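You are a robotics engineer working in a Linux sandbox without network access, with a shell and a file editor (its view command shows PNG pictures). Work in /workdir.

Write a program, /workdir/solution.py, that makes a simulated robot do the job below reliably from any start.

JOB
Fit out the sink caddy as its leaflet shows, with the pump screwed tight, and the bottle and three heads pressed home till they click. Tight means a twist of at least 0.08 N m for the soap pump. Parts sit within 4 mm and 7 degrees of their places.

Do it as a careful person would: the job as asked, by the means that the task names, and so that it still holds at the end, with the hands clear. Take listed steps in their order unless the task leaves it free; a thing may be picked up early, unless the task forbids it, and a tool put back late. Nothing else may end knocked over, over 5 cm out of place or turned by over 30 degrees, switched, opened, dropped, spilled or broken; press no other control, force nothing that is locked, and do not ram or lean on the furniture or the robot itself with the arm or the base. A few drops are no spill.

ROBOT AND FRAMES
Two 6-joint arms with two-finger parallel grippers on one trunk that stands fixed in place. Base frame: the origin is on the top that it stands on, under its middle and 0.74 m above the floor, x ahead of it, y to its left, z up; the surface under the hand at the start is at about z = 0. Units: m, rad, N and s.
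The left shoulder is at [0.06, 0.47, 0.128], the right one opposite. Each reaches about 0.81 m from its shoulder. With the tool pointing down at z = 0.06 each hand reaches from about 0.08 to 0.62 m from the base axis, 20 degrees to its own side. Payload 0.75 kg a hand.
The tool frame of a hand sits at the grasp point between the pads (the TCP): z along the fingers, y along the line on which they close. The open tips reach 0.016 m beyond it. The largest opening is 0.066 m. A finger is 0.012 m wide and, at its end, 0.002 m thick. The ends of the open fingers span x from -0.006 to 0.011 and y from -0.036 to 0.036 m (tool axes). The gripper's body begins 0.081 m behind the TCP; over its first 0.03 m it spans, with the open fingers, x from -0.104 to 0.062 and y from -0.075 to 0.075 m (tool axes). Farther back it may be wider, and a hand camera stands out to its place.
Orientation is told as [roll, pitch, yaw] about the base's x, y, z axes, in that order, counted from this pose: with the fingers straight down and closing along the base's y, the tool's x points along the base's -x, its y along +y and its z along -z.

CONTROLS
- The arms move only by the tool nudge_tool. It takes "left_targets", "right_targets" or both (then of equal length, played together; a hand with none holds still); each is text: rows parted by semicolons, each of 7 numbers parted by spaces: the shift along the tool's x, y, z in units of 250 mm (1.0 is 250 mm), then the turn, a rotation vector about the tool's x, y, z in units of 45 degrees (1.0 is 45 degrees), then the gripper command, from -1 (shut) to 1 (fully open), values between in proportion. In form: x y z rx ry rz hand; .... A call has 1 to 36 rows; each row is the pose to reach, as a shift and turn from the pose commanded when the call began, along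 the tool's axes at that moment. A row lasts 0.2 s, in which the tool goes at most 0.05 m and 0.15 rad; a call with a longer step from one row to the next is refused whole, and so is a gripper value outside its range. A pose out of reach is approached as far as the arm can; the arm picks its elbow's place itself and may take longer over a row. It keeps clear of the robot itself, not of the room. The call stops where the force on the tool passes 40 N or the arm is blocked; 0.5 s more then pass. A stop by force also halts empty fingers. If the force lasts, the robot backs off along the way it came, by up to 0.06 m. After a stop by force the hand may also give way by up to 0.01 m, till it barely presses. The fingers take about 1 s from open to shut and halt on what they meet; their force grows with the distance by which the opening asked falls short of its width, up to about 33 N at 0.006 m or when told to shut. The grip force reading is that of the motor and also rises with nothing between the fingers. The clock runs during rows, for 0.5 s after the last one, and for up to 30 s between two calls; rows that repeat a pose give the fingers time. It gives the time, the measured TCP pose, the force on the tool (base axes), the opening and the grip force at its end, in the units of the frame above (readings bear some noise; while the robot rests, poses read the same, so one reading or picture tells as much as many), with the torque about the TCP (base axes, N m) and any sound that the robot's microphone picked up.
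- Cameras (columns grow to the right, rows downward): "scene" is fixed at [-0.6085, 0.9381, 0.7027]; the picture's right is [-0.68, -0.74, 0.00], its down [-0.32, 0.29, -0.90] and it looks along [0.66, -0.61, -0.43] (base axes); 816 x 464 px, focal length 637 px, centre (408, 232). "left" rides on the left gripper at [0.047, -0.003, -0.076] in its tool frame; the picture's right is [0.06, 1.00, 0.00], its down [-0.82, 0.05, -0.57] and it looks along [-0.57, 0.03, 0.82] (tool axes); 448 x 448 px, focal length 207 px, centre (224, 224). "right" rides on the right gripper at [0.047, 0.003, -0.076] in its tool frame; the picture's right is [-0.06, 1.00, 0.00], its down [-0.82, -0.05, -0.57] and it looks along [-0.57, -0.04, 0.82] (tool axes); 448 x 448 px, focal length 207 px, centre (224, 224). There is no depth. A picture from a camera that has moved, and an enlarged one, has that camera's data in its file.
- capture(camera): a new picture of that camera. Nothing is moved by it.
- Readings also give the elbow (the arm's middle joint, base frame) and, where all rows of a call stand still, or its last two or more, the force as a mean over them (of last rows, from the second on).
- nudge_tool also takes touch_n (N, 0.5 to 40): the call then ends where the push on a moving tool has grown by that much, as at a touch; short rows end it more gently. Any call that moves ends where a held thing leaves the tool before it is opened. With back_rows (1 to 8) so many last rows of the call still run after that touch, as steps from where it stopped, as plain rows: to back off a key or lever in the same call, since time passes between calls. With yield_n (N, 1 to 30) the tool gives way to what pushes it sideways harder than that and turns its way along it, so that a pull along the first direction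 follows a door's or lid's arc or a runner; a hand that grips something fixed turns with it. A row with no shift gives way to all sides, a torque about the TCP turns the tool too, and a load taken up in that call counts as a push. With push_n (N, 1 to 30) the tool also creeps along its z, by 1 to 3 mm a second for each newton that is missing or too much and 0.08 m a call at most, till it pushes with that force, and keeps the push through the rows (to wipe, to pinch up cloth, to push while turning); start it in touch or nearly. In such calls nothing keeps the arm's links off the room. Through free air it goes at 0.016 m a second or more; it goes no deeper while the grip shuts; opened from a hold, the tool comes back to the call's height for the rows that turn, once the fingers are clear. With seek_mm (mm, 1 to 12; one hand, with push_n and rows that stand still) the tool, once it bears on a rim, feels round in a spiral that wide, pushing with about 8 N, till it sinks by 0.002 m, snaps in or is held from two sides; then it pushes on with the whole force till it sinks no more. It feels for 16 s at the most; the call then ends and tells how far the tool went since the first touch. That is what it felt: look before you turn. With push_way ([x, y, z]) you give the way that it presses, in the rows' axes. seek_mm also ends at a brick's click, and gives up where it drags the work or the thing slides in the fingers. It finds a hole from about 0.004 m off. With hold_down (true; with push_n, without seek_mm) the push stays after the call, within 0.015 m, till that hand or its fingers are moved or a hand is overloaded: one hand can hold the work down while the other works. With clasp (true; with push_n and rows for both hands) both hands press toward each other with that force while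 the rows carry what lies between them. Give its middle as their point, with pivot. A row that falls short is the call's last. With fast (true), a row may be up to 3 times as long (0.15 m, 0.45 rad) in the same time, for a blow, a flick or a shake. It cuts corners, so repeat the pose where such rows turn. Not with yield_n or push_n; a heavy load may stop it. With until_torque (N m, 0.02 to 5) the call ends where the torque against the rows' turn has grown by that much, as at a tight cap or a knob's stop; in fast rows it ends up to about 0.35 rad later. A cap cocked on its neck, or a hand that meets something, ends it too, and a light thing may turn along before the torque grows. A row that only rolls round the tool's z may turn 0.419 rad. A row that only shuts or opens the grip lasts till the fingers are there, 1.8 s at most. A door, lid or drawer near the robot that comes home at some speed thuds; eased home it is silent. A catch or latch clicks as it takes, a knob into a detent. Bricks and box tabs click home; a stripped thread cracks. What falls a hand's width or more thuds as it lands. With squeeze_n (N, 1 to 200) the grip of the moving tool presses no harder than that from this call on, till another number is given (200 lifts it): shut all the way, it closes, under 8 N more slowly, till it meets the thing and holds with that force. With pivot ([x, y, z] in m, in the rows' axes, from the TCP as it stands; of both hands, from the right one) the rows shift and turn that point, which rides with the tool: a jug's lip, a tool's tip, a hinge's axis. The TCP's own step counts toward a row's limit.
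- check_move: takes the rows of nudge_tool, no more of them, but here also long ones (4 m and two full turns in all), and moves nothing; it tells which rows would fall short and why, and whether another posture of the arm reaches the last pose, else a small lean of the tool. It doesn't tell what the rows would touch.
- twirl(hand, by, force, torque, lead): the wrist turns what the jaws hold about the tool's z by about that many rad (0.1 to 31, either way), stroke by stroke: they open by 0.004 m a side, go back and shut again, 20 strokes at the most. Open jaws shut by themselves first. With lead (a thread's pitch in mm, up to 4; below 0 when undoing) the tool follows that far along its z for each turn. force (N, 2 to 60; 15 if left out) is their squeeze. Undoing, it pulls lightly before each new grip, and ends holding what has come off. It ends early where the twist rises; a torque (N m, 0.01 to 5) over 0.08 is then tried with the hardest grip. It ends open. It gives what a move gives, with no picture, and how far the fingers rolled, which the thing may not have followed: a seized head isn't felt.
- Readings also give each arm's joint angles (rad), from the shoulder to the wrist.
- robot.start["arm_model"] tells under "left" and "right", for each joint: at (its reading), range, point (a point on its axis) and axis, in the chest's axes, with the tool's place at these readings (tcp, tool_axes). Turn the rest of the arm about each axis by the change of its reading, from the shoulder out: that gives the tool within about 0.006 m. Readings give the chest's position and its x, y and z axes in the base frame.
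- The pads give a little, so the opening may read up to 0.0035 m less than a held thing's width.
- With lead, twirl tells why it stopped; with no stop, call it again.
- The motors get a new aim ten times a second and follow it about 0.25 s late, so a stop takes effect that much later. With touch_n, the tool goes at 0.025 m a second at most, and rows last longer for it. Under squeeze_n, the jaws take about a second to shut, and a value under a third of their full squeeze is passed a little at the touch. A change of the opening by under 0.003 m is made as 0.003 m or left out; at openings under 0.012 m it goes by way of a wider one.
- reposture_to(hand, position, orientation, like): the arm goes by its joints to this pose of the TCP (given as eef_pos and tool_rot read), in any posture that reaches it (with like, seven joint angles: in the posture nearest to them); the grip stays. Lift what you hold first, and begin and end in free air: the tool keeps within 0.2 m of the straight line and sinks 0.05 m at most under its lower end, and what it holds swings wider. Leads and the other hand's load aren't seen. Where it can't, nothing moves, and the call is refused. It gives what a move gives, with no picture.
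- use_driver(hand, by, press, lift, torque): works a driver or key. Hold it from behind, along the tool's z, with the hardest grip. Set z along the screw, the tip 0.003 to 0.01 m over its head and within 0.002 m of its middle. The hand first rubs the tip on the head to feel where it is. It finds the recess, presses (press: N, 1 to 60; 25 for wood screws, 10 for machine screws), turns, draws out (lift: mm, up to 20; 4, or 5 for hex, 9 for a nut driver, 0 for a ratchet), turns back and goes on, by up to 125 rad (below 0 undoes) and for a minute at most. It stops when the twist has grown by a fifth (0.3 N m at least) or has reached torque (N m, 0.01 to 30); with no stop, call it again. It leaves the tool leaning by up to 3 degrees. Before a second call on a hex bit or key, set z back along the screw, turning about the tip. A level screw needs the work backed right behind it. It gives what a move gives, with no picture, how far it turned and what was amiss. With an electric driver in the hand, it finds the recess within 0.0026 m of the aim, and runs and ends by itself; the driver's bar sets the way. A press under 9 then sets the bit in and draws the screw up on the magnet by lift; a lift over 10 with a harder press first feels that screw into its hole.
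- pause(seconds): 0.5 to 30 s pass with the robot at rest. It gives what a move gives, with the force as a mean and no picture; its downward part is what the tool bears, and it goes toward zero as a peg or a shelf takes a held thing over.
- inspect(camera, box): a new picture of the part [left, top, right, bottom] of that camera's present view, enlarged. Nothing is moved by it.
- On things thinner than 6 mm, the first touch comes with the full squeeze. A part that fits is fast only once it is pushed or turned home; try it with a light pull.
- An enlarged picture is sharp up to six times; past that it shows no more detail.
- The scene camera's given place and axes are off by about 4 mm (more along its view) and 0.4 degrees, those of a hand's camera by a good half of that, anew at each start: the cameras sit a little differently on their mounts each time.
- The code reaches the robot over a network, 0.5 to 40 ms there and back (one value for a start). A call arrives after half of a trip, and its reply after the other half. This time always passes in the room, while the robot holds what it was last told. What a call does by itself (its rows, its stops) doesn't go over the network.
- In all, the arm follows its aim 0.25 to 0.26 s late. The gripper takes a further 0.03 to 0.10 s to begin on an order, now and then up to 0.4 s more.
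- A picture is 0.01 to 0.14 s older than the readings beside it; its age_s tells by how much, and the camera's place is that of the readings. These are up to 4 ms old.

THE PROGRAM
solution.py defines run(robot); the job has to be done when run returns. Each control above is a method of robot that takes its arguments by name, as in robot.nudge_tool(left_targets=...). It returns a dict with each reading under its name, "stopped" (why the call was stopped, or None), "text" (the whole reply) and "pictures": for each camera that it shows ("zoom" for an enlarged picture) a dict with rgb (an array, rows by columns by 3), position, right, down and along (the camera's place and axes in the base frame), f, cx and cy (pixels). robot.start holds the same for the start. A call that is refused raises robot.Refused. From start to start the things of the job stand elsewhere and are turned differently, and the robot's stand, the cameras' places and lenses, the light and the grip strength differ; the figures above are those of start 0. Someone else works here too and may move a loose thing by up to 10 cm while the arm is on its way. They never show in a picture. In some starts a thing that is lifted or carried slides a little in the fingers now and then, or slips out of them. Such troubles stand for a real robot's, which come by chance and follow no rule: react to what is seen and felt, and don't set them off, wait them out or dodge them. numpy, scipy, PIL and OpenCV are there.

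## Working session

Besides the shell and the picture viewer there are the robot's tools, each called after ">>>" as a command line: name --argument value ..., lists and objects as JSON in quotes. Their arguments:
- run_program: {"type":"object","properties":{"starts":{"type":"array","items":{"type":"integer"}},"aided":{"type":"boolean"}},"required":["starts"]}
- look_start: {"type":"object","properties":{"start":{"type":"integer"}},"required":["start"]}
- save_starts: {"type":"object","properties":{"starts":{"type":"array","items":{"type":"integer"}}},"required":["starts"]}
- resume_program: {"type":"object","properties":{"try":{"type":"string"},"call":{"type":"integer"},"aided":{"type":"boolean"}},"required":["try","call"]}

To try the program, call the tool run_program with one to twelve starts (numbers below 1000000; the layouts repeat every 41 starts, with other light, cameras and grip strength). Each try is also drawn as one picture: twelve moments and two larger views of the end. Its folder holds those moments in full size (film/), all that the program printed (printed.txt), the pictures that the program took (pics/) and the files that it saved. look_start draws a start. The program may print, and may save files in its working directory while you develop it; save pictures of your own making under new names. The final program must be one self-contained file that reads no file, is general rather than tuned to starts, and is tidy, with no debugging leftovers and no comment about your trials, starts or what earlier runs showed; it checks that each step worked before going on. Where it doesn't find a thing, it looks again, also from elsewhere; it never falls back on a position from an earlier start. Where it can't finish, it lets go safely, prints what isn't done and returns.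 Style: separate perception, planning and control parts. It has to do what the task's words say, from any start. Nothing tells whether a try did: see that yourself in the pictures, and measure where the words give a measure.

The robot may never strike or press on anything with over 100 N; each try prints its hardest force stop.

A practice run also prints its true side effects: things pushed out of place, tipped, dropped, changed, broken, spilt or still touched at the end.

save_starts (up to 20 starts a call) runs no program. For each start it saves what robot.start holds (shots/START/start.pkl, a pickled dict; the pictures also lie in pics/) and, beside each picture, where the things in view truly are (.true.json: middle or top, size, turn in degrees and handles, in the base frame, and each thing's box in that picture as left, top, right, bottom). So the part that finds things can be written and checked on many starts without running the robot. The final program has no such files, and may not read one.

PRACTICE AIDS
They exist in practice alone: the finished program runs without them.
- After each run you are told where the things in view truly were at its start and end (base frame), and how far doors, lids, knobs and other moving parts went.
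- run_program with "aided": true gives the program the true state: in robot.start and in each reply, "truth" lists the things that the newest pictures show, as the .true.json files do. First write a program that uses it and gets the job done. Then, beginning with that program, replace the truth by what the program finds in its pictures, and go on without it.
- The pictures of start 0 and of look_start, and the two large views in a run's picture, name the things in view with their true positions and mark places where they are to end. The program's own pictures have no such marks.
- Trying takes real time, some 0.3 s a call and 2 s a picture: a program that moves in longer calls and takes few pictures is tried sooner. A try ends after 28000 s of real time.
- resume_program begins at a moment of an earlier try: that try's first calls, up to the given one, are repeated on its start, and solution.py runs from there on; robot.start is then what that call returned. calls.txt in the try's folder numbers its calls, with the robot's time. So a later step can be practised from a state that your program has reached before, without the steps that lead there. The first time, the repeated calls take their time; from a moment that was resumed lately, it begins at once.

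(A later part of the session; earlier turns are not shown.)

```bash
cd /workdir && cat dev/src/55_regrasp.py
```

```text
# ======================================================================================
# Planning: which hand takes a part how, and where it changes its grip on the way
# ======================================================================================

REGRASP_COST = 1.2
MIDDLE = np.array([0.28, 0])
# Bends of the elbow and their costs: a nearly straight arm moves in jerks.
STRETCH_COST = (0.2, 0.48, 0.75), (3.0, 0.33, 0.0)


@dataclass
class Stance:
    """A hand's pose at a part that rests at `place`; upward tells the way in and out (see Kinematics.backed)."""
    side: str
    hold: Hold
    tool: np.ndarray
    place: np.ndarray
    upward: float
    cost: float


class Stances:
    """The best stance for each of some places and each of some (side, hold) options."""

    def __init__(self, spaces, options, places, symmetries, lift, lean_cost, slant=0.55):
        self.options, self.places = options, np.array(places)
        self.cost = np.full((len(places), len(options)), np.inf)
        self.choices = {}
        for k, (side, hold) in enumerate(options):
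            turned = self.places[:, None] @ symmetries
            costs, upward = rate_stances(spaces[side], hold, turned @ hold.tool, lift, lean_cost, slant)
            best = np.arange(len(places)), costs.argmin(1)
            self.cost[:, k] = costs[best] + hold.cost
            self.choices[k] = turned[best], upward[best]

    def stance(self, place, option):
        (side, hold), (turned, upward) = self.options[option], self.choices[option]
        return Stance(side, hold, turned[place] @ hold.tool, turned[place], upward[place], self.cost[place, option])


def rate_stances(space, hold, tools, lift, lean_cost, slant):
    """The cost of each tool pose (infinite where it won't do) and the best way in to it. slant is
    how much the closing line may rise."""
    size, tools = tools.shape[:-2], tools.reshape(-1, 4, 4)
    cost, upward = np.full(len(tools), np.inf), np.zeros(len(tools))
    space = space.with_gap(hold.gap)
    left = np.flatnonzero((tools[:, 2, 2] < -0.3) & (np.abs(tools[:, 2, 1]) < slant))
    q, room = space.arm.solve(tools[left])
    above = raised(tools[left], lift)
    good = np.minimum(room, space.arm.solve(space.arm.within_reach(above, above[:, :3, 3], 3 * DEG))[1]) > 0.03
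    room = np.minimum(room, space.arm.solve(above)[1])
    good[good] = space.allows(q[good], 1.5 * MM)
    left, q, room = left[good], q[good], room[good]
    plain = lean_cost * np.arccos(np.minimum(-tools[left, 2, 2], 1)) ** 2 + 2 * np.maximum(0.25 - room, 0) \
        + 0.5 * ~space.allows(q, 3.5 * MM) + 0.2 * ~space.allows(q, 8 * MM) \
        + 0.06 * q[:, 3] ** 2 + 0.15 * np.maximum(q[:, 1], 0) ** 2 + 2 * np.abs(tools[left, 2, 1]) \
        + np.interp(q[:, 2] - space.arm.crook, *STRETCH_COST)
    for way in (0.0, 0.5, 1.0):
        good = np.isinf(cost[left])
        for distance, margin in ((HOVER, 5 * MM), (45 * MM, 2 * MM), (20 * MM, 1.5 * MM)):
            there, room = space.arm.solve(space.arm.backed(tools[left[good]], distance, way))
            good[good] = (room > 0.02) & (np.abs(there - q[good]).max(1) < 1.0) & space.allows(there, margin)
        cost[left[good]], upward[left[good]] = plain[good] + 0.4 * way, way
    return cost.reshape(size), upward.reshape(size)


def open_spots(terrain):
    """Spots of open table, the roomiest and most central first."""
    spots = np.array([(x, y, 0) for x in np.arange(0.1, 0.52, 0.035) for y in np.arange(-0.42, 0.43, 0.035)])
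    room = sum(terrain.height(spots, margin) < 3 * MM for margin in (44 * MM, 60 * MM, 80 * MM))
    chosen = []
    for k in np.argsort(np.abs(spots[:, 1]) + np.abs(spots[:, 0] - 0.25) - room):
        if room[k] and all(length(spots[k] - other) > 0.09 for other in chosen):
            chosen.append(spots[k])
    return chosen


def free_places(terrain, kind):
    """Poses in which a part may be set down on open table, and what each costs."""
    places, costs, chosen = [], [], open_spots(terrain)
    for rest, cost in [(rest, 0.0) for rest in kind.rests[:kind.stable]] + [(rest, 1.0) for rest in kind.spills]:
        rest = shift(*-apply(rest, kind.shape.centre)[:2]) @ rest
        yaws = np.arange(0, 360 / kind.repeats(rest), 30) * DEG
        places += [shift(*spot) @ spin(2, yaw) @ rest for spot in chosen[:16] for yaw in yaws]
        costs += [cost] * (len(places) - len(costs))
    places = np.array(places).reshape(-1, 4, 4)
    free = terrain.clears(raised(places, 20 * MM), skin_of(kind.shape, 14 * MM), 15 * MM)
    return places[free], np.array(costs)[free]


def crowding(first, second):
    """What it costs that the hands come close in two holds on the same part; infinite if they might touch."""
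    palm = PALM.solids.placed(first.tool)
    fingers = Solids.joined([FINGER.solids.placed(T) for T in finger_poses(first.tool, first.gap)])
    points = apply(second.tool, np.vstack([hand_points(round(second.gap, 3), 6 * MM), skin_of(PALM, 14 * MM)]))
    gap = palm.distance(points).min()
    return 60 * max(55 * MM - gap, 0) if gap > 20 * MM and fingers.distance(points).min() > 4 * MM else np.inf


def poking_poses(ahead):
    """Tool poses, the most upright first, whose fingertips stand on the origin to move along x.
    The hand leans backward or sideways, or, if allowed, ahead."""
    leans = [(0, 0)] + list(itertools.product((22, 40), range(0, 360, 45) if ahead else range(90, 271, 45)))
    turns = [spin(2, toward * DEG) @ spin(1, lean * DEG) @ spin(2, (roll - toward) * DEG) @ DOWNWARD
             for lean, toward in leans for roll in (90, -90, 0, 180)]
    return np.array([raised(T, 6 * MM * abs(T[2, 0])) @ shift(z=-FINGER_TIP) for T in turns])


class Route:
    """Plans a part's way to its seat. spaces: the room for each arm without the part itself."""

    def __init__(self, spaces, part, seat, shunned):
        self.spaces, self.part, self.kind, self.shunned = spaces, part, part.kind, shunned
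        self.options = [(side, hold) for side in SIDES for hold in self.kind.holds]
        self.seat = seat

    @cached_property
    def finishes(self):
        return self.at_seat(self.options)

    def at_seat(self, options):
        return Stances(self.spaces, options, [self.seat], self.kind.symmetries, self.part.entry - 2 * MM, 0.8)

    def penalty(self, purpose, options):
        return np.array([self.shunned[purpose, side, hold] + self.shunned[purpose, side] for side, hold in options])

    def whim(self, purpose, count):
        """Random costs for some places, so that a step that has failed is tried elsewhere."""
        weight = sum(self.shunned[purpose, side] for side in SIDES)
        return np.random.default_rng(int(10 * weight)).uniform(0, 3 * weight, (count, 1))

    @cached_property
    def starts(self):
        return Stances(self.spaces, self.options, [self.part.pose], self.kind.symmetries, self.part.depth, 0.25)

    def blocked(self):
        return not np.isfinite(self.starts.cost).any()

    def from_rest(self):
        """The stance in which to pick the part up where it is now."""
        costs = self.starts.cost[0] + self.penalty("pick", self.options)
        return self.starts.stance(0, self.onward(self.options, costs, self.finishes)[0])

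    def shoves(self):
        """Ways to move the part onto open table: their costs and where the fingertips begin and end.
        They push it from behind or, if it lies flat, draw it along by its upper face."""
        terrain, skin = self.spaces["left"].terrain, apply(self.part.pose, skin_of(self.kind.shape, 6 * MM))
        centre, top = skin.mean(0), skin[:, 2].max()
        for way, distance in itertools.product(spin(2, np.arange(0, 360, 15) * DEG)[:, :3, 0], (0.05, 0.09, 0.14)):
            swept = skin + np.linspace(0, distance, 15)[1:, None, None] * way
            rammed = np.mean(swept[..., 2] < terrain.height(swept, 0) - 3 * MM)
            room = np.mean([terrain.height(swept[-1], margin * MM) < 3 * MM for margin in (12, 24, 40, 70)])
            cost = 40 * rammed - 2 * room + 3 * distance
            cost += 2 * (length((centre + distance * way)[:2] - MIDDLE) - length(centre[:2] - MIDDLE))
            if self.part.lies_flat:
                yield cost, centre * [1, 1, 0] + top * UP + np.outer([16 * MM, 16 * MM + distance], way)
                continue
            behind = np.max((centre - skin) @ way) + 12 * MM
            tips = centre + np.outer(np.linspace(-0.3 * np.ptp(skin[:, 2]), distance + 8 * MM, 30) - behind, way)
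            tips[:, 2] = height = max(terrain.height(tips, 10 * MM).max() + 6 * MM, top - 75 * MM)
            if height < top - 5 * MM:
                yield cost + 15 * max(height - centre[2], 0), tips[[0, -1]]

    def shove(self):
        """The best stance from which shut fingers can move the part onto open table, and their last pose."""
        shoves, pokes = list(self.shoves()), poking_poses(self.part.lies_flat)
        costs = np.array([cost for cost, _ in shoves]) + self.whim("shove", len(shoves))[:, 0]
        for cost, (first, last) in (shoves[k] for k in np.argsort(costs)):
            tips = [first + HOVER * UP, *np.linspace(first, last, 4), last + HOVER * UP]
            tools = np.array([shift(*tip) @ spin(2, np.arctan2(*(last - first)[1::-1])) @ pokes for tip in tips])
            for side in SIDES[::1 if first[1] > 0 else -1]:
                space = self.spaces[side].with_gap(0)
                q, room = space.arm.solve(raised(tools, 4 * MM))
                good = (room.min(0) > 0.1) & (np.ptp(q, axis=0).max(1) < 1)
                for postures in q:
                    good[good] = space.allows(postures[good], 5.5 * MM)
                if good.any():
                    begin, *_, end = tools[1:-1, good.argmax()]
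                    return Stance(side, None, begin, self.part.pose, 1.0, cost), end
        raise Trouble(f"the {self.part.name} can be neither taken nor pushed")

    def aside(self, options, costs):
        """Which of the options is best for setting the part down on open table, and the stance there."""
        usable = np.flatnonzero(np.isfinite(costs))
        cost, index, _, stance = self.by_table([options[k] for k in usable], costs[usable])
        if not np.isfinite(cost):
            raise Trouble(f"there is no room for the {self.part.name}")
        return usable[index], stance()

    def from_hand(self, side, hold):
        """Where to take the part that is held thus: ("seat", stance), ("table", stance) or
        ("hand", (giver's stance, taker's stance))."""
        options = [(side, hold)]
        return self.onward(options, np.zeros(1), self.at_seat(options))[1:]

    def for_turning(self):
        """A stance from straight above from which the hand can turn the seated part all round."""
        hold = min(self.kind.holds, key=lambda hold: hold.tool[2, 2])
        hold = Hold(shift(z=3 * MM) @ hold.tool, hold.width)
        place = shift(*self.part.pose[:2, 3], self.seat[2, 3] + 5 * MM)
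        stances = Stances(self.spaces, [(side, hold) for side in SIDES], [place], self.kind.symmetries, 0.0, 0.0)
        costs = stances.cost[0] + self.penalty("turn", stances.options)
        for k, side in enumerate(SIDES):
            space = self.spaces[side].with_gap(OPEN)
            costs[k] += 5 * np.mean(~space.allows(space.arm.solve(place @ self.kind.symmetries @ hold.tool)[0], 2 * MM))
        LOG("   turning", costs)  #DEV
        if not np.isfinite(costs.min()):
            raise Trouble(f"no hand can reach the {self.part.name} from above")
        return stances.stance(0, np.argmin(costs))

    def roll_span(self, side, q):
        """Between which rolls of the wrist, on either side of the present one, the hand is free."""
        rolls = np.linspace(-2.8, 2.8, 57)
        free = self.spaces[side].with_gap(OPEN).allows(np.c_[np.tile(q[:5], (len(rolls), 1)), rolls], 2 * MM)
        blocked = rolls[~free]
        low, high = blocked[blocked < q[5]].max(initial=-2.9) + 0.1, blocked[blocked >= q[5]].min(initial=2.9) - 0.1
        if high - low < 0.5:
            raise Trouble(f"there is no room to turn the {self.part.name}")
        return low, high

    def in_place(self, purpose, holds):
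        """The best stance, with one of these holds, at the part that stands in its parent, or None."""
        options = [(side, hold) for side in SIDES for hold in holds]
        stances = Stances(self.spaces, options, [self.part.pose], self.kind.symmetries, 0.0, 0.8)
        costs = stances.cost[0] + self.penalty(purpose, options)
        return stances.stance(0, np.argmin(costs)) if np.isfinite(costs.min()) else None

    def onward(self, options, costs, finishes):
        """The best of the options that have these costs so far, and its next destination."""
        direct = costs + finishes.cost[0] + self.penalty("seat", options)
        first = int(np.argmin(direct))
        plans = [(direct[first], first, "seat", lambda: finishes.stance(0, first))]
        usable = np.flatnonzero(np.isfinite(costs))
        if len(usable) and direct[first] > costs.min() + REGRASP_COST + self.finishes.cost.min():
            change = self.by_table if self.kind.stable else self.by_hand
            cost, index, purpose, stance = change([options[k] for k in usable], costs[usable])
            plans.append((cost, usable[index], purpose, stance))
        cost, index, purpose, stance = min(plans, key=lambda plan: plan[0])
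        if not np.isfinite(cost):
            raise Trouble(f"no way was found to bring the {self.part.name} to its place")
        LOG("   route", self.part.name, purpose, round(cost, 2))  #DEV
        return index, purpose, stance()

    def remaining(self):
        return self.finishes.cost[0] + self.penalty("seat", self.options)

    @cached_property
    def places(self):
        return free_places(self.spaces["left"].terrain, self.kind)

    def on_table(self, options):
        places, costs = self.places
        stances = Stances(self.spaces, options, places, self.kind.symmetries, 8 * MM, 0.25)
        stances.cost += costs[:, None] / 2
        return stances

    def by_table(self, options, costs):
        if not len(self.places[0]):
            return np.inf, 0, "table", None
        first = self.on_table(options)
        penalties = self.penalty("table", options) + self.whim("table", len(first.cost))
        so_far = costs + first.cost + penalties + REGRASP_COST
        last = np.flatnonzero(np.isfinite(self.remaining()))
        ahead = (self.on_table([self.options[k] for k in last]).cost + self.remaining()[last]).min(1, initial=np.inf)
        if (so_far + ahead[:, None]).min() > costs.min() + 2 * REGRASP_COST + 2.0:
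            steps = self.on_table(self.options).cost
            for _ in range(3):
                in_hand = (steps + ahead[:, None]).min(0) + REGRASP_COST
                ahead = np.minimum(ahead, (steps + in_hand).min(1))
        place, index = np.unravel_index(np.argmin(so_far + ahead[:, None]), so_far.shape)
        return so_far[place, index] + ahead[place], index, "table", lambda: first.stance(place, index)

    def by_hand(self, options, costs):
        """The best handover. A plate that is held by its edges is tilted for it; where the taker
        can't finish, it may pass the plate back."""
        by_edges = options[0][1].width > 10 * MM
        places = np.array([shift(x, y, z) @ spin(2, yaw * DEG) @ spin(1, tilt * DEG) @ spin(0, lean * DEG)
                           for x, y, z in ((0.26, 0, 0.17), (0.2, 0, 0.21), (0.32, 0, 0.22))
                           for yaw in range(0, 360, 30) for lean in (-25, 0, 25)
                           for tilt in ((-45, 45) if by_edges else (0,))])
        unturned, remaining = np.eye(4)[None], self.remaining()
        if by_edges:
            remaining = np.minimum(remaining, remaining.min() + 3 * REGRASP_COST)
        takers = [(side, Hold(S @ hold.tool, hold.width), cost) for (side, hold), cost in zip(self.options, remaining)
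                  for S in self.kind.symmetries if np.isfinite(cost) and hold.width < 10 * MM]
        giving = Stances(self.spaces, options, places, unturned, 0.0, 0.2, 0.85)
        taking = Stances(self.spaces, [taker[:2] for taker in takers], places, unturned, 0.0, 0.2, 0.85)
        giving.cost += self.whim("hand", len(places))
        taking.cost += [taker[2] for taker in takers]
        total = (costs + giving.cost)[:, :, None] + taking.cost[:, None] + REGRASP_COST
        for (i, (side, hold)), (j, (other, taken, _)) in itertools.product(enumerate(options), enumerate(takers)):
            if np.isfinite(total[:, i, j]).any():
                total[:, i, j] += np.inf if side == other else crowding(hold, taken)
        for flat in np.argsort(total, axis=None)[:200]:
            place, i, j = np.unravel_index(flat, total.shape)
            pair = giving.stance(place, i), taking.stance(place, j)
            if np.isfinite(total[place, i, j]) and self.can_meet(*pair):
                return total[place, i, j], i, "hand", lambda: pair
        return np.inf, 0, "hand", None

    def can_meet(self, giving, taking):
        """Whether the taker can come straight at the giver from a distance, with the arms well apart."""
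        giver, taker = self.spaces[giving.side].arm, self.spaces[taking.side].arm
        q, room = taker.solve(np.array([taking.tool, taker.backed(taking.tool, 2 * HOVER, 0)]))
        near, far = ball_gaps(arm_balls(giver, giver.solve(giving.tool)[0]), arm_balls(taker, q))
        return not giving.upward + taking.upward and room.min() > 0.02 \
            and self.spaces[taking.side].allows(q, 20 * MM).all() \
            and min(near[:8].min(), near[:, :8].min(), far.min()) > 0.03
```

```bash
cd /workdir && cat dev/src/90_job.py; sed -n 400,510p runs/096_start615/calls.txt | awk '{printf "%s:%s ", $1, $4} END {print ""}'
```

```text
# ======================================================================================
# The job
# ======================================================================================

ATTEMPTS = 10
ATTEMPTS = 8  #DEV


class Job(Fitter):
    """Takes the parts in the leaflet's order, checks each and copes with what goes wrong."""

    def __init__(self, robot):
        super().__init__(robot)
        self.shunned, self.step, self.moved, self.unheard = Counter(), (), set(), 0

    def route(self, part, *layouts):
        """The planner for a part among the other things as they stand now, or as in the layouts."""
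        terrain = self.terrain_with(*layouts or [self.world.layout(part)])
        spaces = {hand.side: Space(hand.arm, terrain, arm_balls(self.rig.other(hand).arm, PARKED))
                  for hand in self.hands}
        seat = self.world.planned(part)[part.parent] @ part.seat if layouts else self.world.seat_of(part)
        return Route(spaces, part, seat, self.shunned)

    def attempt(self, purpose, stance):
        """Notes the step that is being tried, so that another is preferred if it fails."""
        self.step = (purpose, stance.side, stance.hold)
        LOG("  ", purpose, stance.side, "lean", round(np.degrees(np.arccos(min(1, -stance.tool[2, 2])))), "up", stance.upward, "cost", round(stance.cost, 2), stance.tool[:3, 3] * 1e3)  #DEV
        return stance

    def in_the_way(self, part):
        """The part that has to be moved now so that this one can be picked up in its turn, if any."""
        layout = {**self.world.layout(part), **self.world.planned(part)}
        if not self.route(part, layout).blocked():
            return None
        near = [other for other in self.world.loose() if length(other.pose[:3, 3] - part.pose[:3, 3]) < 0.2]
        return next((other for other in sorted(near, key=lambda other: other is not part)
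                     if other not in self.moved and not self.route(other, self.world.layout(other)).blocked()
                     and (other is part or not self.route(part, {**layout, other: None}).blocked())), None)

    def move_aside(self, part):
        """Sets a part, in a hand or on the table, down where it will be free in its turn."""
        later = self.route(part, self.world.layout(part), self.world.planned(part))
        if part.pose is not None:
            now = self.route(part, self.world.layout(part))
            index = later.aside(now.options, now.starts.cost[0] + now.penalty("pick", now.options))[0]
            self.pick(part, self.attempt("pick", now.starts.stance(0, index)))
        hand = self.carrier()
        self.set_down(hand, self.attempt("table", later.aside([(hand.side, hand.load.hold)], np.zeros(1))[1]))

    def make_room(self, part):
        """Sees to it that this part and all later ones can be picked up."""
        if self.carrier() and self.carrier().load.part is not part:
            self.move_aside(self.carrier().load.part)
        for other in map(self.in_the_way, [] if self.carrier() else self.world.loose()):
            if other:
                self.moved.add(other)
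                self.move_aside(other)

    def pick_up(self, part):
        """Picks the part up for its way to the seat. Where it has none, it is pushed onto open table."""
        route = self.route(part)
        try:
            stance = route.from_rest()
        except Trouble:
            if part.rider_of is None:
                stance, last = route.shove()
                self.shove(part, self.attempt("shove", stance), last)
            raise
        self.pick(part, self.attempt("pick", stance))

    def bring(self, part):
        """Takes the part, by as many changes of grip as it needs, into its seat. Returns the hand."""
        for _ in range(12):
            hand = self.carrier()
            if hand is None:
                self.pick_up(part)
                checkpoint(self, "picked")  #DEV
                continue
            purpose, stance = self.route(part).from_hand(hand.side, hand.load.hold)
            if purpose == "seat":
                self.insert(hand, self.attempt(purpose, stance))
                return hand
            if purpose == "table":
                self.set_down(hand, self.attempt(purpose, stance))
            else:
                self.hand_over(hand, self.attempt(purpose, stance[0]), stance[1])
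        raise Trouble(f"the {part.name} did not get to its place")

    def revisit(self, skill, part, holds):
        """Uses a skill on a part that stands in its parent, if a hand can get at it, and looks at the result."""
        stance = self.route(part).in_place(skill.__name__, holds)
        if stance:
            hand = skill(part, self.attempt(skill.__name__, stance))
            with suppress(Trouble):
                self.watch(hand, part, [hand.tool])
            self.verify(hand, part)

    def secure(self, part):
        """Presses home what has a latch, in the grip and then with the fingertips, till every latch
        up to this part has been heard to take, or has borne the hardest push twice and sits low."""
        due = self.world.latching(part)
        owed = lambda: len(due) - self.rig.latched - self.unheard
        for other in 2 * due[:2]:
            for skill, holds in ((self.reseat, other.kind.holds), (self.push, other.kind.pushes)):
                if owed() > 0:
                    self.revisit(skill, other, holds)
        if part in due:
            part.fast = owed() <= 0 or self.world.misfit(part)[0] < 2 * MM
        self.unheard += owed() - sum(not other.fast for other in due)

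    def fit_part(self, part):
        """One try at fitting a part; it counts as fitted once it is seen to sit right."""
        self.make_room(part)
        if part.pose is None and not self.carrier():
            raise Trouble(f"the {part.name} was not found")
        if part.rider_of is part.parent:
            self.examine(part)
            if self.world.caught(part):
                part.rider_of, part.perched = None, True
        if part.rider_of is not part.parent:
            self.verify(self.bring(part), part)
        elif not (self.world.sits_right(part) or self.world.ready_to_fasten(part) or self.world.askew(part, part.pose)):
            self.revisit(self.reseat, part, part.kind.holds)
        if self.world.askew(part, part.pose):
            self.revisit(self.swivel, part, part.kind.holds)
        checkpoint(self, "released")  #DEV
        if part.fastening == "screw" and self.world.ready_to_fasten(part) and not self.world.sits_right(part):
            self.secure(part)
            route, part.fast = self.route(part), False
            self.verify(self.screw(part, self.attempt("turn", route.for_turning()), route), part)
        if self.world.ready_to_fasten(part) or not part.fastening:
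            self.secure(part)
        part.fitted = self.world.sits_right(part)

    def retreat(self):
        """Lets go of all that is not safely held and takes both hands out of the way."""
        for hand in self.hands:
            if hand.load and hand.load.part.rider_of:
                hand.load.part.pose, hand.load = hand.tool @ hand.load.pose, None
            if hand.load and not hand.holds():
                hand.load.part.last, hand.load = hand.tool[:3, 3], None
            if not hand.load:
                self.rig.grip(hand, min(hand.gap + 10 * MM, OPEN))
        for hand in sorted(self.hands, key=lambda hand: -hand.tool[2, 3]):
            with suppress(Trouble):
                self.draw_back(hand, hand.tool, np.clip(0.17 - hand.tool[2, 3], 0.04, HOVER), 1)
            self.go(hand, PARKED)
            if not hand.load:
                self.rig.grip(hand, OPEN)

    def empty_hands(self):
        for hand in self.hands:
            if hand.load:
                self.put_away(hand)
                self.go(hand, PARKED)

    def prepare(self):
        self.rise()
        self.take_stock(self.get_bearings())

    def finish(self, part):
        self.shunned, lost_track, carried = Counter(), False, None
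        for _ in range(ATTEMPTS):
            self.step = ()
            try:
                if lost_track:
                    self.retreat()
                    if self.carrier() and self.carrier().load is carried:
                        self.empty_hands()
                    carried = self.carrier() and self.carrier().load
                    self.take_stock(self.overviews())
                    lost_track = False
                checkpoint(self, part.name)  #DEV
                self.fit_part(part)
                if part.fitted:
                    return
                raise Stuck(f"the {part.name} does not sit right yet")
            except SETBACKS as trouble:
                print(f"Trying again: {trouble}.")
                LOG("TROUBLE", self.rig.robot.n, trouble, "" if isinstance(trouble, Trouble) else __import__("traceback").format_exc())  #DEV
                lost_track = not isinstance(trouble, Stuck)
                self.rig.doubt_aims()
                self.shunned[self.step] += 3.0 if isinstance(trouble, OutOfReach) else 0.4
                self.shunned[self.step[:2]] += 0.3
        raise Trouble(f"the {part.name} could not be fitted")

    def undone(self):
        return [part for part in self.world.parts if not part.fitted]

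    def work(self):
        try:
            self.prepare()
            for _ in range(3):
                if self.undone():
                    for part in self.undone():
                        self.finish(part)
                    self.retreat()
                    self.world.review(self.overviews() + self.close_looks())
                    self.remap()
        except SETBACKS as trouble:
            print(f"Giving up: {trouble}.")
        for step in (self.retreat, self.empty_hands):
            with suppress(*SETBACKS):
                step()
        undone = [part.name for part in self.undone()]
        undone += ["a latch that was not heard to click"] * (self.unheard > 0)
        print("Not done: " + ", ".join(undone) + "." if undone else "All parts are fitted.")


def run(robot):
    cv2.setNumThreads(1)
    Job(robot).work()
400:inspect 401:inspect 402:nudge_tool 403:capture 404:inspect 405:inspect 406:nudge_tool 407:capture 408:inspect 409:inspect 410:nudge_tool 411:nudge_tool 412:capture 413:inspect 414:inspect 415:nudge_tool 416:capture 417:inspect 418:inspect 419:nudge_tool 420:nudge_tool 421:capture 422:inspect 423:inspect 424:nudge_tool 425:nudge_tool 426:capture 427:inspect 428:inspect 429:nudge_tool 430:capture 431:inspect 432:inspect 433:nudge_tool 434:capture 435:inspect 436:inspect 437:nudge_tool 438:nudge_tool 439:capture 440:inspect 441:inspect 442:nudge_tool 443:capture 444:inspect 445:inspect 446:nudge_tool 447:nudge_tool 448:capture 449:inspect 450:inspect 451:nudge_tool 452:nudge_tool 453:inspect 454:check_move 455:reposture_to 456:reposture_to 457:nudge_tool 458:nudge_tool 459:inspect 460:check_move 461:reposture_to 462:reposture_to 463:nudge_tool 464:nudge_tool 465:inspect 466:check_move 467:reposture_to 468:reposture_to 469:nudge_tool 470:nudge_tool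 471:inspect 472:check_move 473:reposture_to 474:reposture_to 475:nudge_tool 476:inspect 477:check_move 478:reposture_to 479:reposture_to 480:nudge_tool 481:nudge_tool 482:inspect 483:check_move 484:reposture_to 485:reposture_to 486:nudge_tool 487:nudge_tool 488:inspect 489:check_move 490:reposture_to 491:reposture_to 492:nudge_tool 493:inspect 494:check_move 495:reposture_to 496:reposture_to 497:nudge_tool 498:nudge_tool 499:inspect 500:check_move 501:nudge_tool 502:nudge_tool 503:nudge_tool 504:reposture_to 505:nudge_tool 506:nudge_tool 507:nudge_tool 508:reposture_to 509:nudge_tool 510:nudge_tool 
```

```bash
cd /workdir && cat dev/src/85_skills.py | sed -n 1,260p
```

```text
# ======================================================================================
# Control: picking up, setting down and fitting
# ======================================================================================

THREAD, PITCH, TIGHT = 4 * np.pi, 3 * MM, 0.14
OTHER_ARM = certainty(1 * MM, 0.15 * DEG)
SWINGS = (0, -12, 12, -25, 25)
SLIPS = sorted(itertools.product(range(-16, 17, 8), range(-16, 17, 8), SWINGS), key=np.linalg.norm)
DABS = np.array([(0, 0), (0, 0), (0.9, 0), (-0.9, 0), (0, 0.9), (0, -0.9), (1.8, 0), (-1.8, 0)]) * MM


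def slipped(x, z, turn):
    """A slide (mm, along the tool's axes) and a turn (degrees) between the pads."""
    return shift(x * MM, 0, (z + 10) * MM) @ spin(1, turn * DEG) @ shift(z=-10 * MM)


def circling(force, turns):
    """Forces for successive rows: steadily downward, with a small part that goes round."""
    angle = np.arange(6 * turns) * 60 * DEG
    sway = min(0.4 * force, 2.0) * np.c_[np.cos(angle), np.sin(angle), 0 * angle]
    return np.vstack([sway, np.zeros((2, 3))]) - force * UP


def upright(tool, axis):
    """The tool at its height and roll, pointing straight down the vertical through this point."""
    return shift(*axis[:2], tool[2, 3]) @ spin(2, heading_of(-tool)) @ DOWNWARD


class Fitter(Explorer):
    """The skills of the job. Each raises Trouble when what it sees or feels is not as planned."""

    def view_of(self, hand, shape, T):
        outline = apply(T, shape.centre + 1.15 * (shape.points - shape.centre))
        return [self.rig.close_up(self.rig.station(hand.side), outline)]

    def check(self, guess, name):
        SHOW(name, guess, guess.views, self)  #DEV
        if guess.support < 0.55:
            raise Trouble(f"the {name} is not where it was expected")

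    def look_at(self, hand, thing, reach):
        """Refines the pose of a thing that rests on the table or stands in another."""
        views, blockers = self.view_of(hand, thing.shape, thing.pose), self.blockers(thing)
        best = guess = self.world.refine(thing, views, blockers, reach)
        if thing.last is not None and not (thing.rider_of or thing.perched):
            best = best_rest(thing, guess, views, blockers)
        self.check(best, thing.name)
        self.world.put(thing, best.pose)
        if best is not guess:
            raise Trouble(f"the {thing.name} lies otherwise than it seemed from afar")

    def load_guess(self, hand, T, shift_doubt, turn_doubt):
        """The part in the hand, about at T; it can only slide and turn between the pads. A plate
        lies flat on them, whatever its thin edges seem to show."""
        hold, play = hand.load.hold, 1.0
        if hold.width < 5 * MM:
            slip, play = inverse(hand.tool) @ T @ hold.tool, 0.05
            flat = shift(*slip[:3, 3] * [1, 0, 1]) @ spin(1, np.arctan2(slip[0, 2], slip[2, 2]))
            T = hand.tool @ flat @ inverse(hold.tool)
        prior = certainty((shift_doubt, play * 0.5 * MM, shift_doubt), (play * 1.5 * DEG, turn_doubt, play * 1.5 * DEG),
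                          hand.tool[:3, :3])
        return Guess(hand.load.shape, T, prior, apply(inverse(T) @ hand.tool, 10 * MM * UP))

    def fit_load(self, hand, views, T):
        guess = self.load_guess(hand, T, 2 * MM, 4 * DEG)
        fit([guess], views, narrowing(6 * MM), self.blockers(hand.load.part))
        return guess

    def find_load(self, hand, views, poses):
        """The best guess of the part in the hand, fitted from these poses in turn till one agrees well."""
        best = self.fit_load(hand, views, poses[0])
        for T in poses[1:]:
            if best.support < 0.75:
                best = max(best, self.fit_load(hand, views, T), key=lambda g: g.support + 0.05 * (g is best))
        return best_twist(hand.load.part.kind, best, lambda T: self.fit_load(hand, views, T))

    def look_at_load(self, hand):
        """Checks that the part is still in the hand and finds how it sits there."""
        load, tool = hand.load, hand.tool
        if not hand.holds():
            raise Trouble(f"the {load.part.name} has slipped out of the fingers")
        views = self.view_of(hand, load.part.shape, tool @ load.pose)
        best = self.find_load(hand, views, [raised(tool, -sag * MM) @ slipped(0, 0, turn) @ load.pose
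                                            for sag in (0, 7, 14) for turn in SWINGS])
        self.check(best, load.part.name + " in the hand")
        load.update(inverse(tool) @ best.pose)

    def draw_back(self, hand, tool, distance, upward):
        """Takes the hand to the tool pose and back from there, as far as the arm has room."""
        poses = np.array([hand.arm.backed(tool, share * distance, upward) for share in (0, 0.25, 0.5, 0.75, 1)])
        q, room = hand.arm.solve(poses)
        possible = (room > -0.02) & self.space(hand).fits_arm(q, 0)
        self.rig.slide(hand, *poses[:1 + np.argmin(np.r_[possible[1:], False])])

    def close_in(self, hand, part, stance):
        """Takes the open fingers from the hover to both sides of the part."""
        self.rig.slide(hand, hand.arm.backed(part.pose @ stance.hold.tool, 30 * MM, stance.upward))
        self.look_at(hand, part, 3 * MM)
        self.rig.grip(hand, stance.hold.gap)
        self.ease_in(hand, part.pose @ stance.hold.tool, stance.upward)
        if part.kind.flat and stance.hold.width > 6 * MM:
            self.touch_down(hand, part.pose @ stance.hold.tool)

    def touch_down(self, hand, tool):
        """Lowers the fingertips from this pose onto what a flat thing lies on, to take it by its edges."""
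        for _ in range(2):
            self.rig.bear(hand, raised(tool, -3.5 * MM), tool[:3, 3], np.tile(-1.5 * UP, (3, 1)))
            LOG("   touch", (hand.tool - tool)[:3, 3] * 1e3, hand.force)  #DEV

    def ease_in(self, hand, tool, upward):
        """Takes the open fingers the last of the way; if they bear on something there, the push is taken off."""
        for distance, rounds in ((18 * MM, 2), (4 * MM, 1), (0, 3)):
            miss = self.rig.ease(hand, hand.arm.backed(tool, distance, upward), rounds, 1 * MM)
        if length(miss) > 2.5 * MM:
            miss = self.rig.ease(hand, tool, 3, 1.5 * MM)
        LOG("   eased in", miss * 1e3, hand.force)  #DEV
        if length(miss) > 5 * MM:
            raise Trouble("the fingers met something on their way in")
        if hand.force[2] > 0.7 * RESISTANCE:
            self.rig.slide(hand, raised(hand.tool, 1.5 * MM))

    def grasp(self, hand, part, hold, T):
        """Shuts the fingers on the part that stands at T."""
        self.rig.pinch(hand, part.kind.soft)
        LOG("   grasp gap", hand.gap)  #DEV
        least = 0.5 * hold.width if part.kind.soft else max(hold.width - 6 * MM, 1 * MM)
        if not least < hand.gap < hold.width + 2 * MM:
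            self.rig.grip(hand, hold.gap)
            raise Trouble(f"the fingers did not get hold of the {part.name}")
        held = inverse(hand.tool) @ T
        held[1, 3] -= apply(held, apply(hold.tool, 10 * MM * UP))[1]
        hand.load = Load(part, hold, held, hand.gap)

    def approach(self, part, stance):
        """Brings a hand's open fingers to both sides of a part; returns the hand."""
        hand = self.rig.hands[stance.side]
        self.go(self.rig.other(hand), PARKED)
        part.pose = stance.place
        self.remap()
        self.go_to(hand, hand.arm.backed(stance.tool, HOVER, stance.upward))
        if part.rider_of is self.world.block:
            self.look_at(hand, part.rider_of, 6 * MM)
        self.look_at(hand, part, 6 * MM)
        self.rig.check_reach(hand, part.pose @ stance.hold.tool)
        self.close_in(hand, part, stance)
        return hand

    def take(self, part, stance):
        hand = self.approach(part, stance)
        self.grasp(hand, part, stance.hold, part.pose)
        part.pose, part.rider_of, part.packed, part.perched = None, None, None, False
        self.remap()
        return hand

    def pick(self, part, stance):
        depth = part.depth
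        hand = self.take(part, stance)
        self.draw_back(hand, raised(hand.tool, depth), 20 * MM, 1)
        self.look_at_load(hand)

    def tool_for(self, hand, place):
        return hand.arm.within_reach(place @ inverse(hand.load.pose), hand.load.part.kind.lip(place), 4 * DEG)

    def let_go(self, hand, stance, carrier, tool):
        """Leaves the part on the carrier (None for the table), centred at this pose of the tool."""
        part = hand.load.part
        part.pose, part.rider_of = tool @ hand.load.pose, carrier
        self.withdraw(hand, stance, tool)

    def withdraw(self, hand, stance, tool):
        """Opens the fingers as wide as there is room, centres them at the tool pose and draws them back."""
        hand.load = None
        gap, wide = stance.hold.gap, min(stance.hold.gap + 12 * MM, OPEN)
        roomy = self.space(hand).with_gap(wide).fits_hand(hand.q[None], 4 * MM)[0]
        self.rig.grip(hand, wide if roomy else gap)
        self.rig.ease(hand, tool, 2, 2 * MM)
        self.draw_back(hand, tool, HOVER, stance.upward)
        self.rig.grip(hand, OPEN)
        self.remap()

    def set_down(self, hand, stance):
        part = hand.load.part
        self.go_to(hand, hand.arm.backed(self.tool_for(hand, raised(stance.place, 8 * MM)), 20 * MM, 1))
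        self.look_at_load(hand)
        for height, rounds in ((6 * MM, 1), (2 * MM, 2), (-1.5 * MM, 1)):
            self.rig.ease(hand, self.tool_for(hand, raised(stance.place, height)), rounds)
        LOG("   set down", hand.force)  #DEV
        self.let_go(hand, stance, None, hand.tool)
        part.pose = stance.place
        self.look_at(hand, part, 6 * MM)

    def put_away(self, hand):
        """Lowers the load onto open table, however it hangs in the fingers, and lets go."""
        drop = max(apply(hand.load.pose, hand.load.part.shape.points)[:, 2].max(), 17 * MM)
        tools = np.array([shift(*spot[:2], drop + 2 * MM) @ spin(2, yaw * DEG) @ DOWNWARD
                          for spot in open_spots(self.terrain) for yaw in (0, 90, -90)]).reshape(-1, 4, 4)
        q, room = hand.arm.solve(raised(tools, 40 * MM))
        good = (np.minimum(room, hand.arm.solve(tools)[1]) > 0.1) & self.space(hand).allows(q, 15 * MM)
        if not good.any():
            raise Trouble(f"there is no room for the {hand.load.part.name}")
        self.go(hand, q[np.argmax(good)])
        with suppress(Trouble):
            self.rig.slide(hand, tools[np.argmax(good)], touch_n=5)
        self.go(hand, hand.q)
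        hand.load.part.last, hand.load = hand.tool[:3, 3], None
        self.rig.grip(hand, OPEN)
        self.draw_back(hand, hand.tool, HOVER, 1)

    def shove(self, part, stance, last):
        """Moves a part along with the shut fingertips, from the stance to the last pose. They bear on
        one that lies flat."""
        hand, pressing = self.rig.hands[stance.side], -7 * MM * part.lies_flat
        self.go(self.rig.other(hand), PARKED)
        self.rig.grip(hand, 0)
        self.go_to(hand, raised(stance.tool, HOVER))
        self.rig.slide(hand, stance.tool, touch_n=8)
        LOG("   shove", (hand.tool - stance.tool)[:3, 3] * 1e3, hand.force)  #DEV
        self.rig.slide(hand, raised(stance.tool, pressing), raised(last, pressing), touch_n=12)
        LOG("   shoved", (hand.tool - last)[:3, 3] * 1e3, hand.force)  #DEV
        part.pose, part.perched = shift(*(last - stance.tool)[:3, 3]) @ part.pose, False
        self.rig.slide(hand, raised(hand.tool, HOVER))

    def take_over(self, hand, part, hold, T):
        """Closes in on a part that the other hand holds about at T, and grips it."""
        for distance, reach in ((HOVER, 5 * MM), (30 * MM, 3 * MM)):
            self.rig.slide(hand, hand.arm.backed(T @ hold.tool, distance, 0))
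            views = self.view_of(hand, part.shape, T)
            guess = Guess(part.shape, T, certainty(reach / 2, 1.5 * DEG))
            fit([guess], views, narrowing(reach), self.blockers(part))
            self.check(guess, part.name + " in the other hand")
            T = guess.pose
        self.rig.grip(hand, hold.gap)
        self.ease_in(hand, T @ hold.tool, 0)
        self.grasp(hand, part, hold, T)

    def hand_over(self, giver, giving, taking):
        part, taker = giver.load.part, self.rig.other(giver)
        self.go(taker, PARKED)
        self.go_to(giver, self.tool_for(giver, giving.place))
        self.look_at_load(giver)
        T = giver.tool @ giver.load.pose
        self.go_to(taker, taker.arm.backed(T @ taking.hold.tool, 2 * HOVER, 0))
        try:
            self.take_over(taker, part, taking.hold, T)
        except Trouble:
            self.draw_back(taker, taker.tool, 1.5 * HOVER, 0)
            raise
        self.withdraw(giver, giving, giver.tool)
        self.draw_back(giver, giver.tool, HOVER / 2, 0)
        self.look_at_load(taker)
        self.go(giver, PARKED)

    def watch(self, hand, part, tools):
        """Takes the other hand to where it sees the part's seat, clear of this one at these tool poses."""
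        watcher, seat = self.rig.other(hand), self.world.seat_of(part)
        points = apply(seat, ring(part.entry + 6 * MM, 0.03, count=12))
        centres, radii = arm_balls(hand.arm, np.vstack([hand.q, hand.arm.solve(np.array(tools))[0]]))
        space = Space(watcher.arm, self.terrain, (centres.reshape(-1, 3), np.tile(radii, len(centres)) + 0.025))
```

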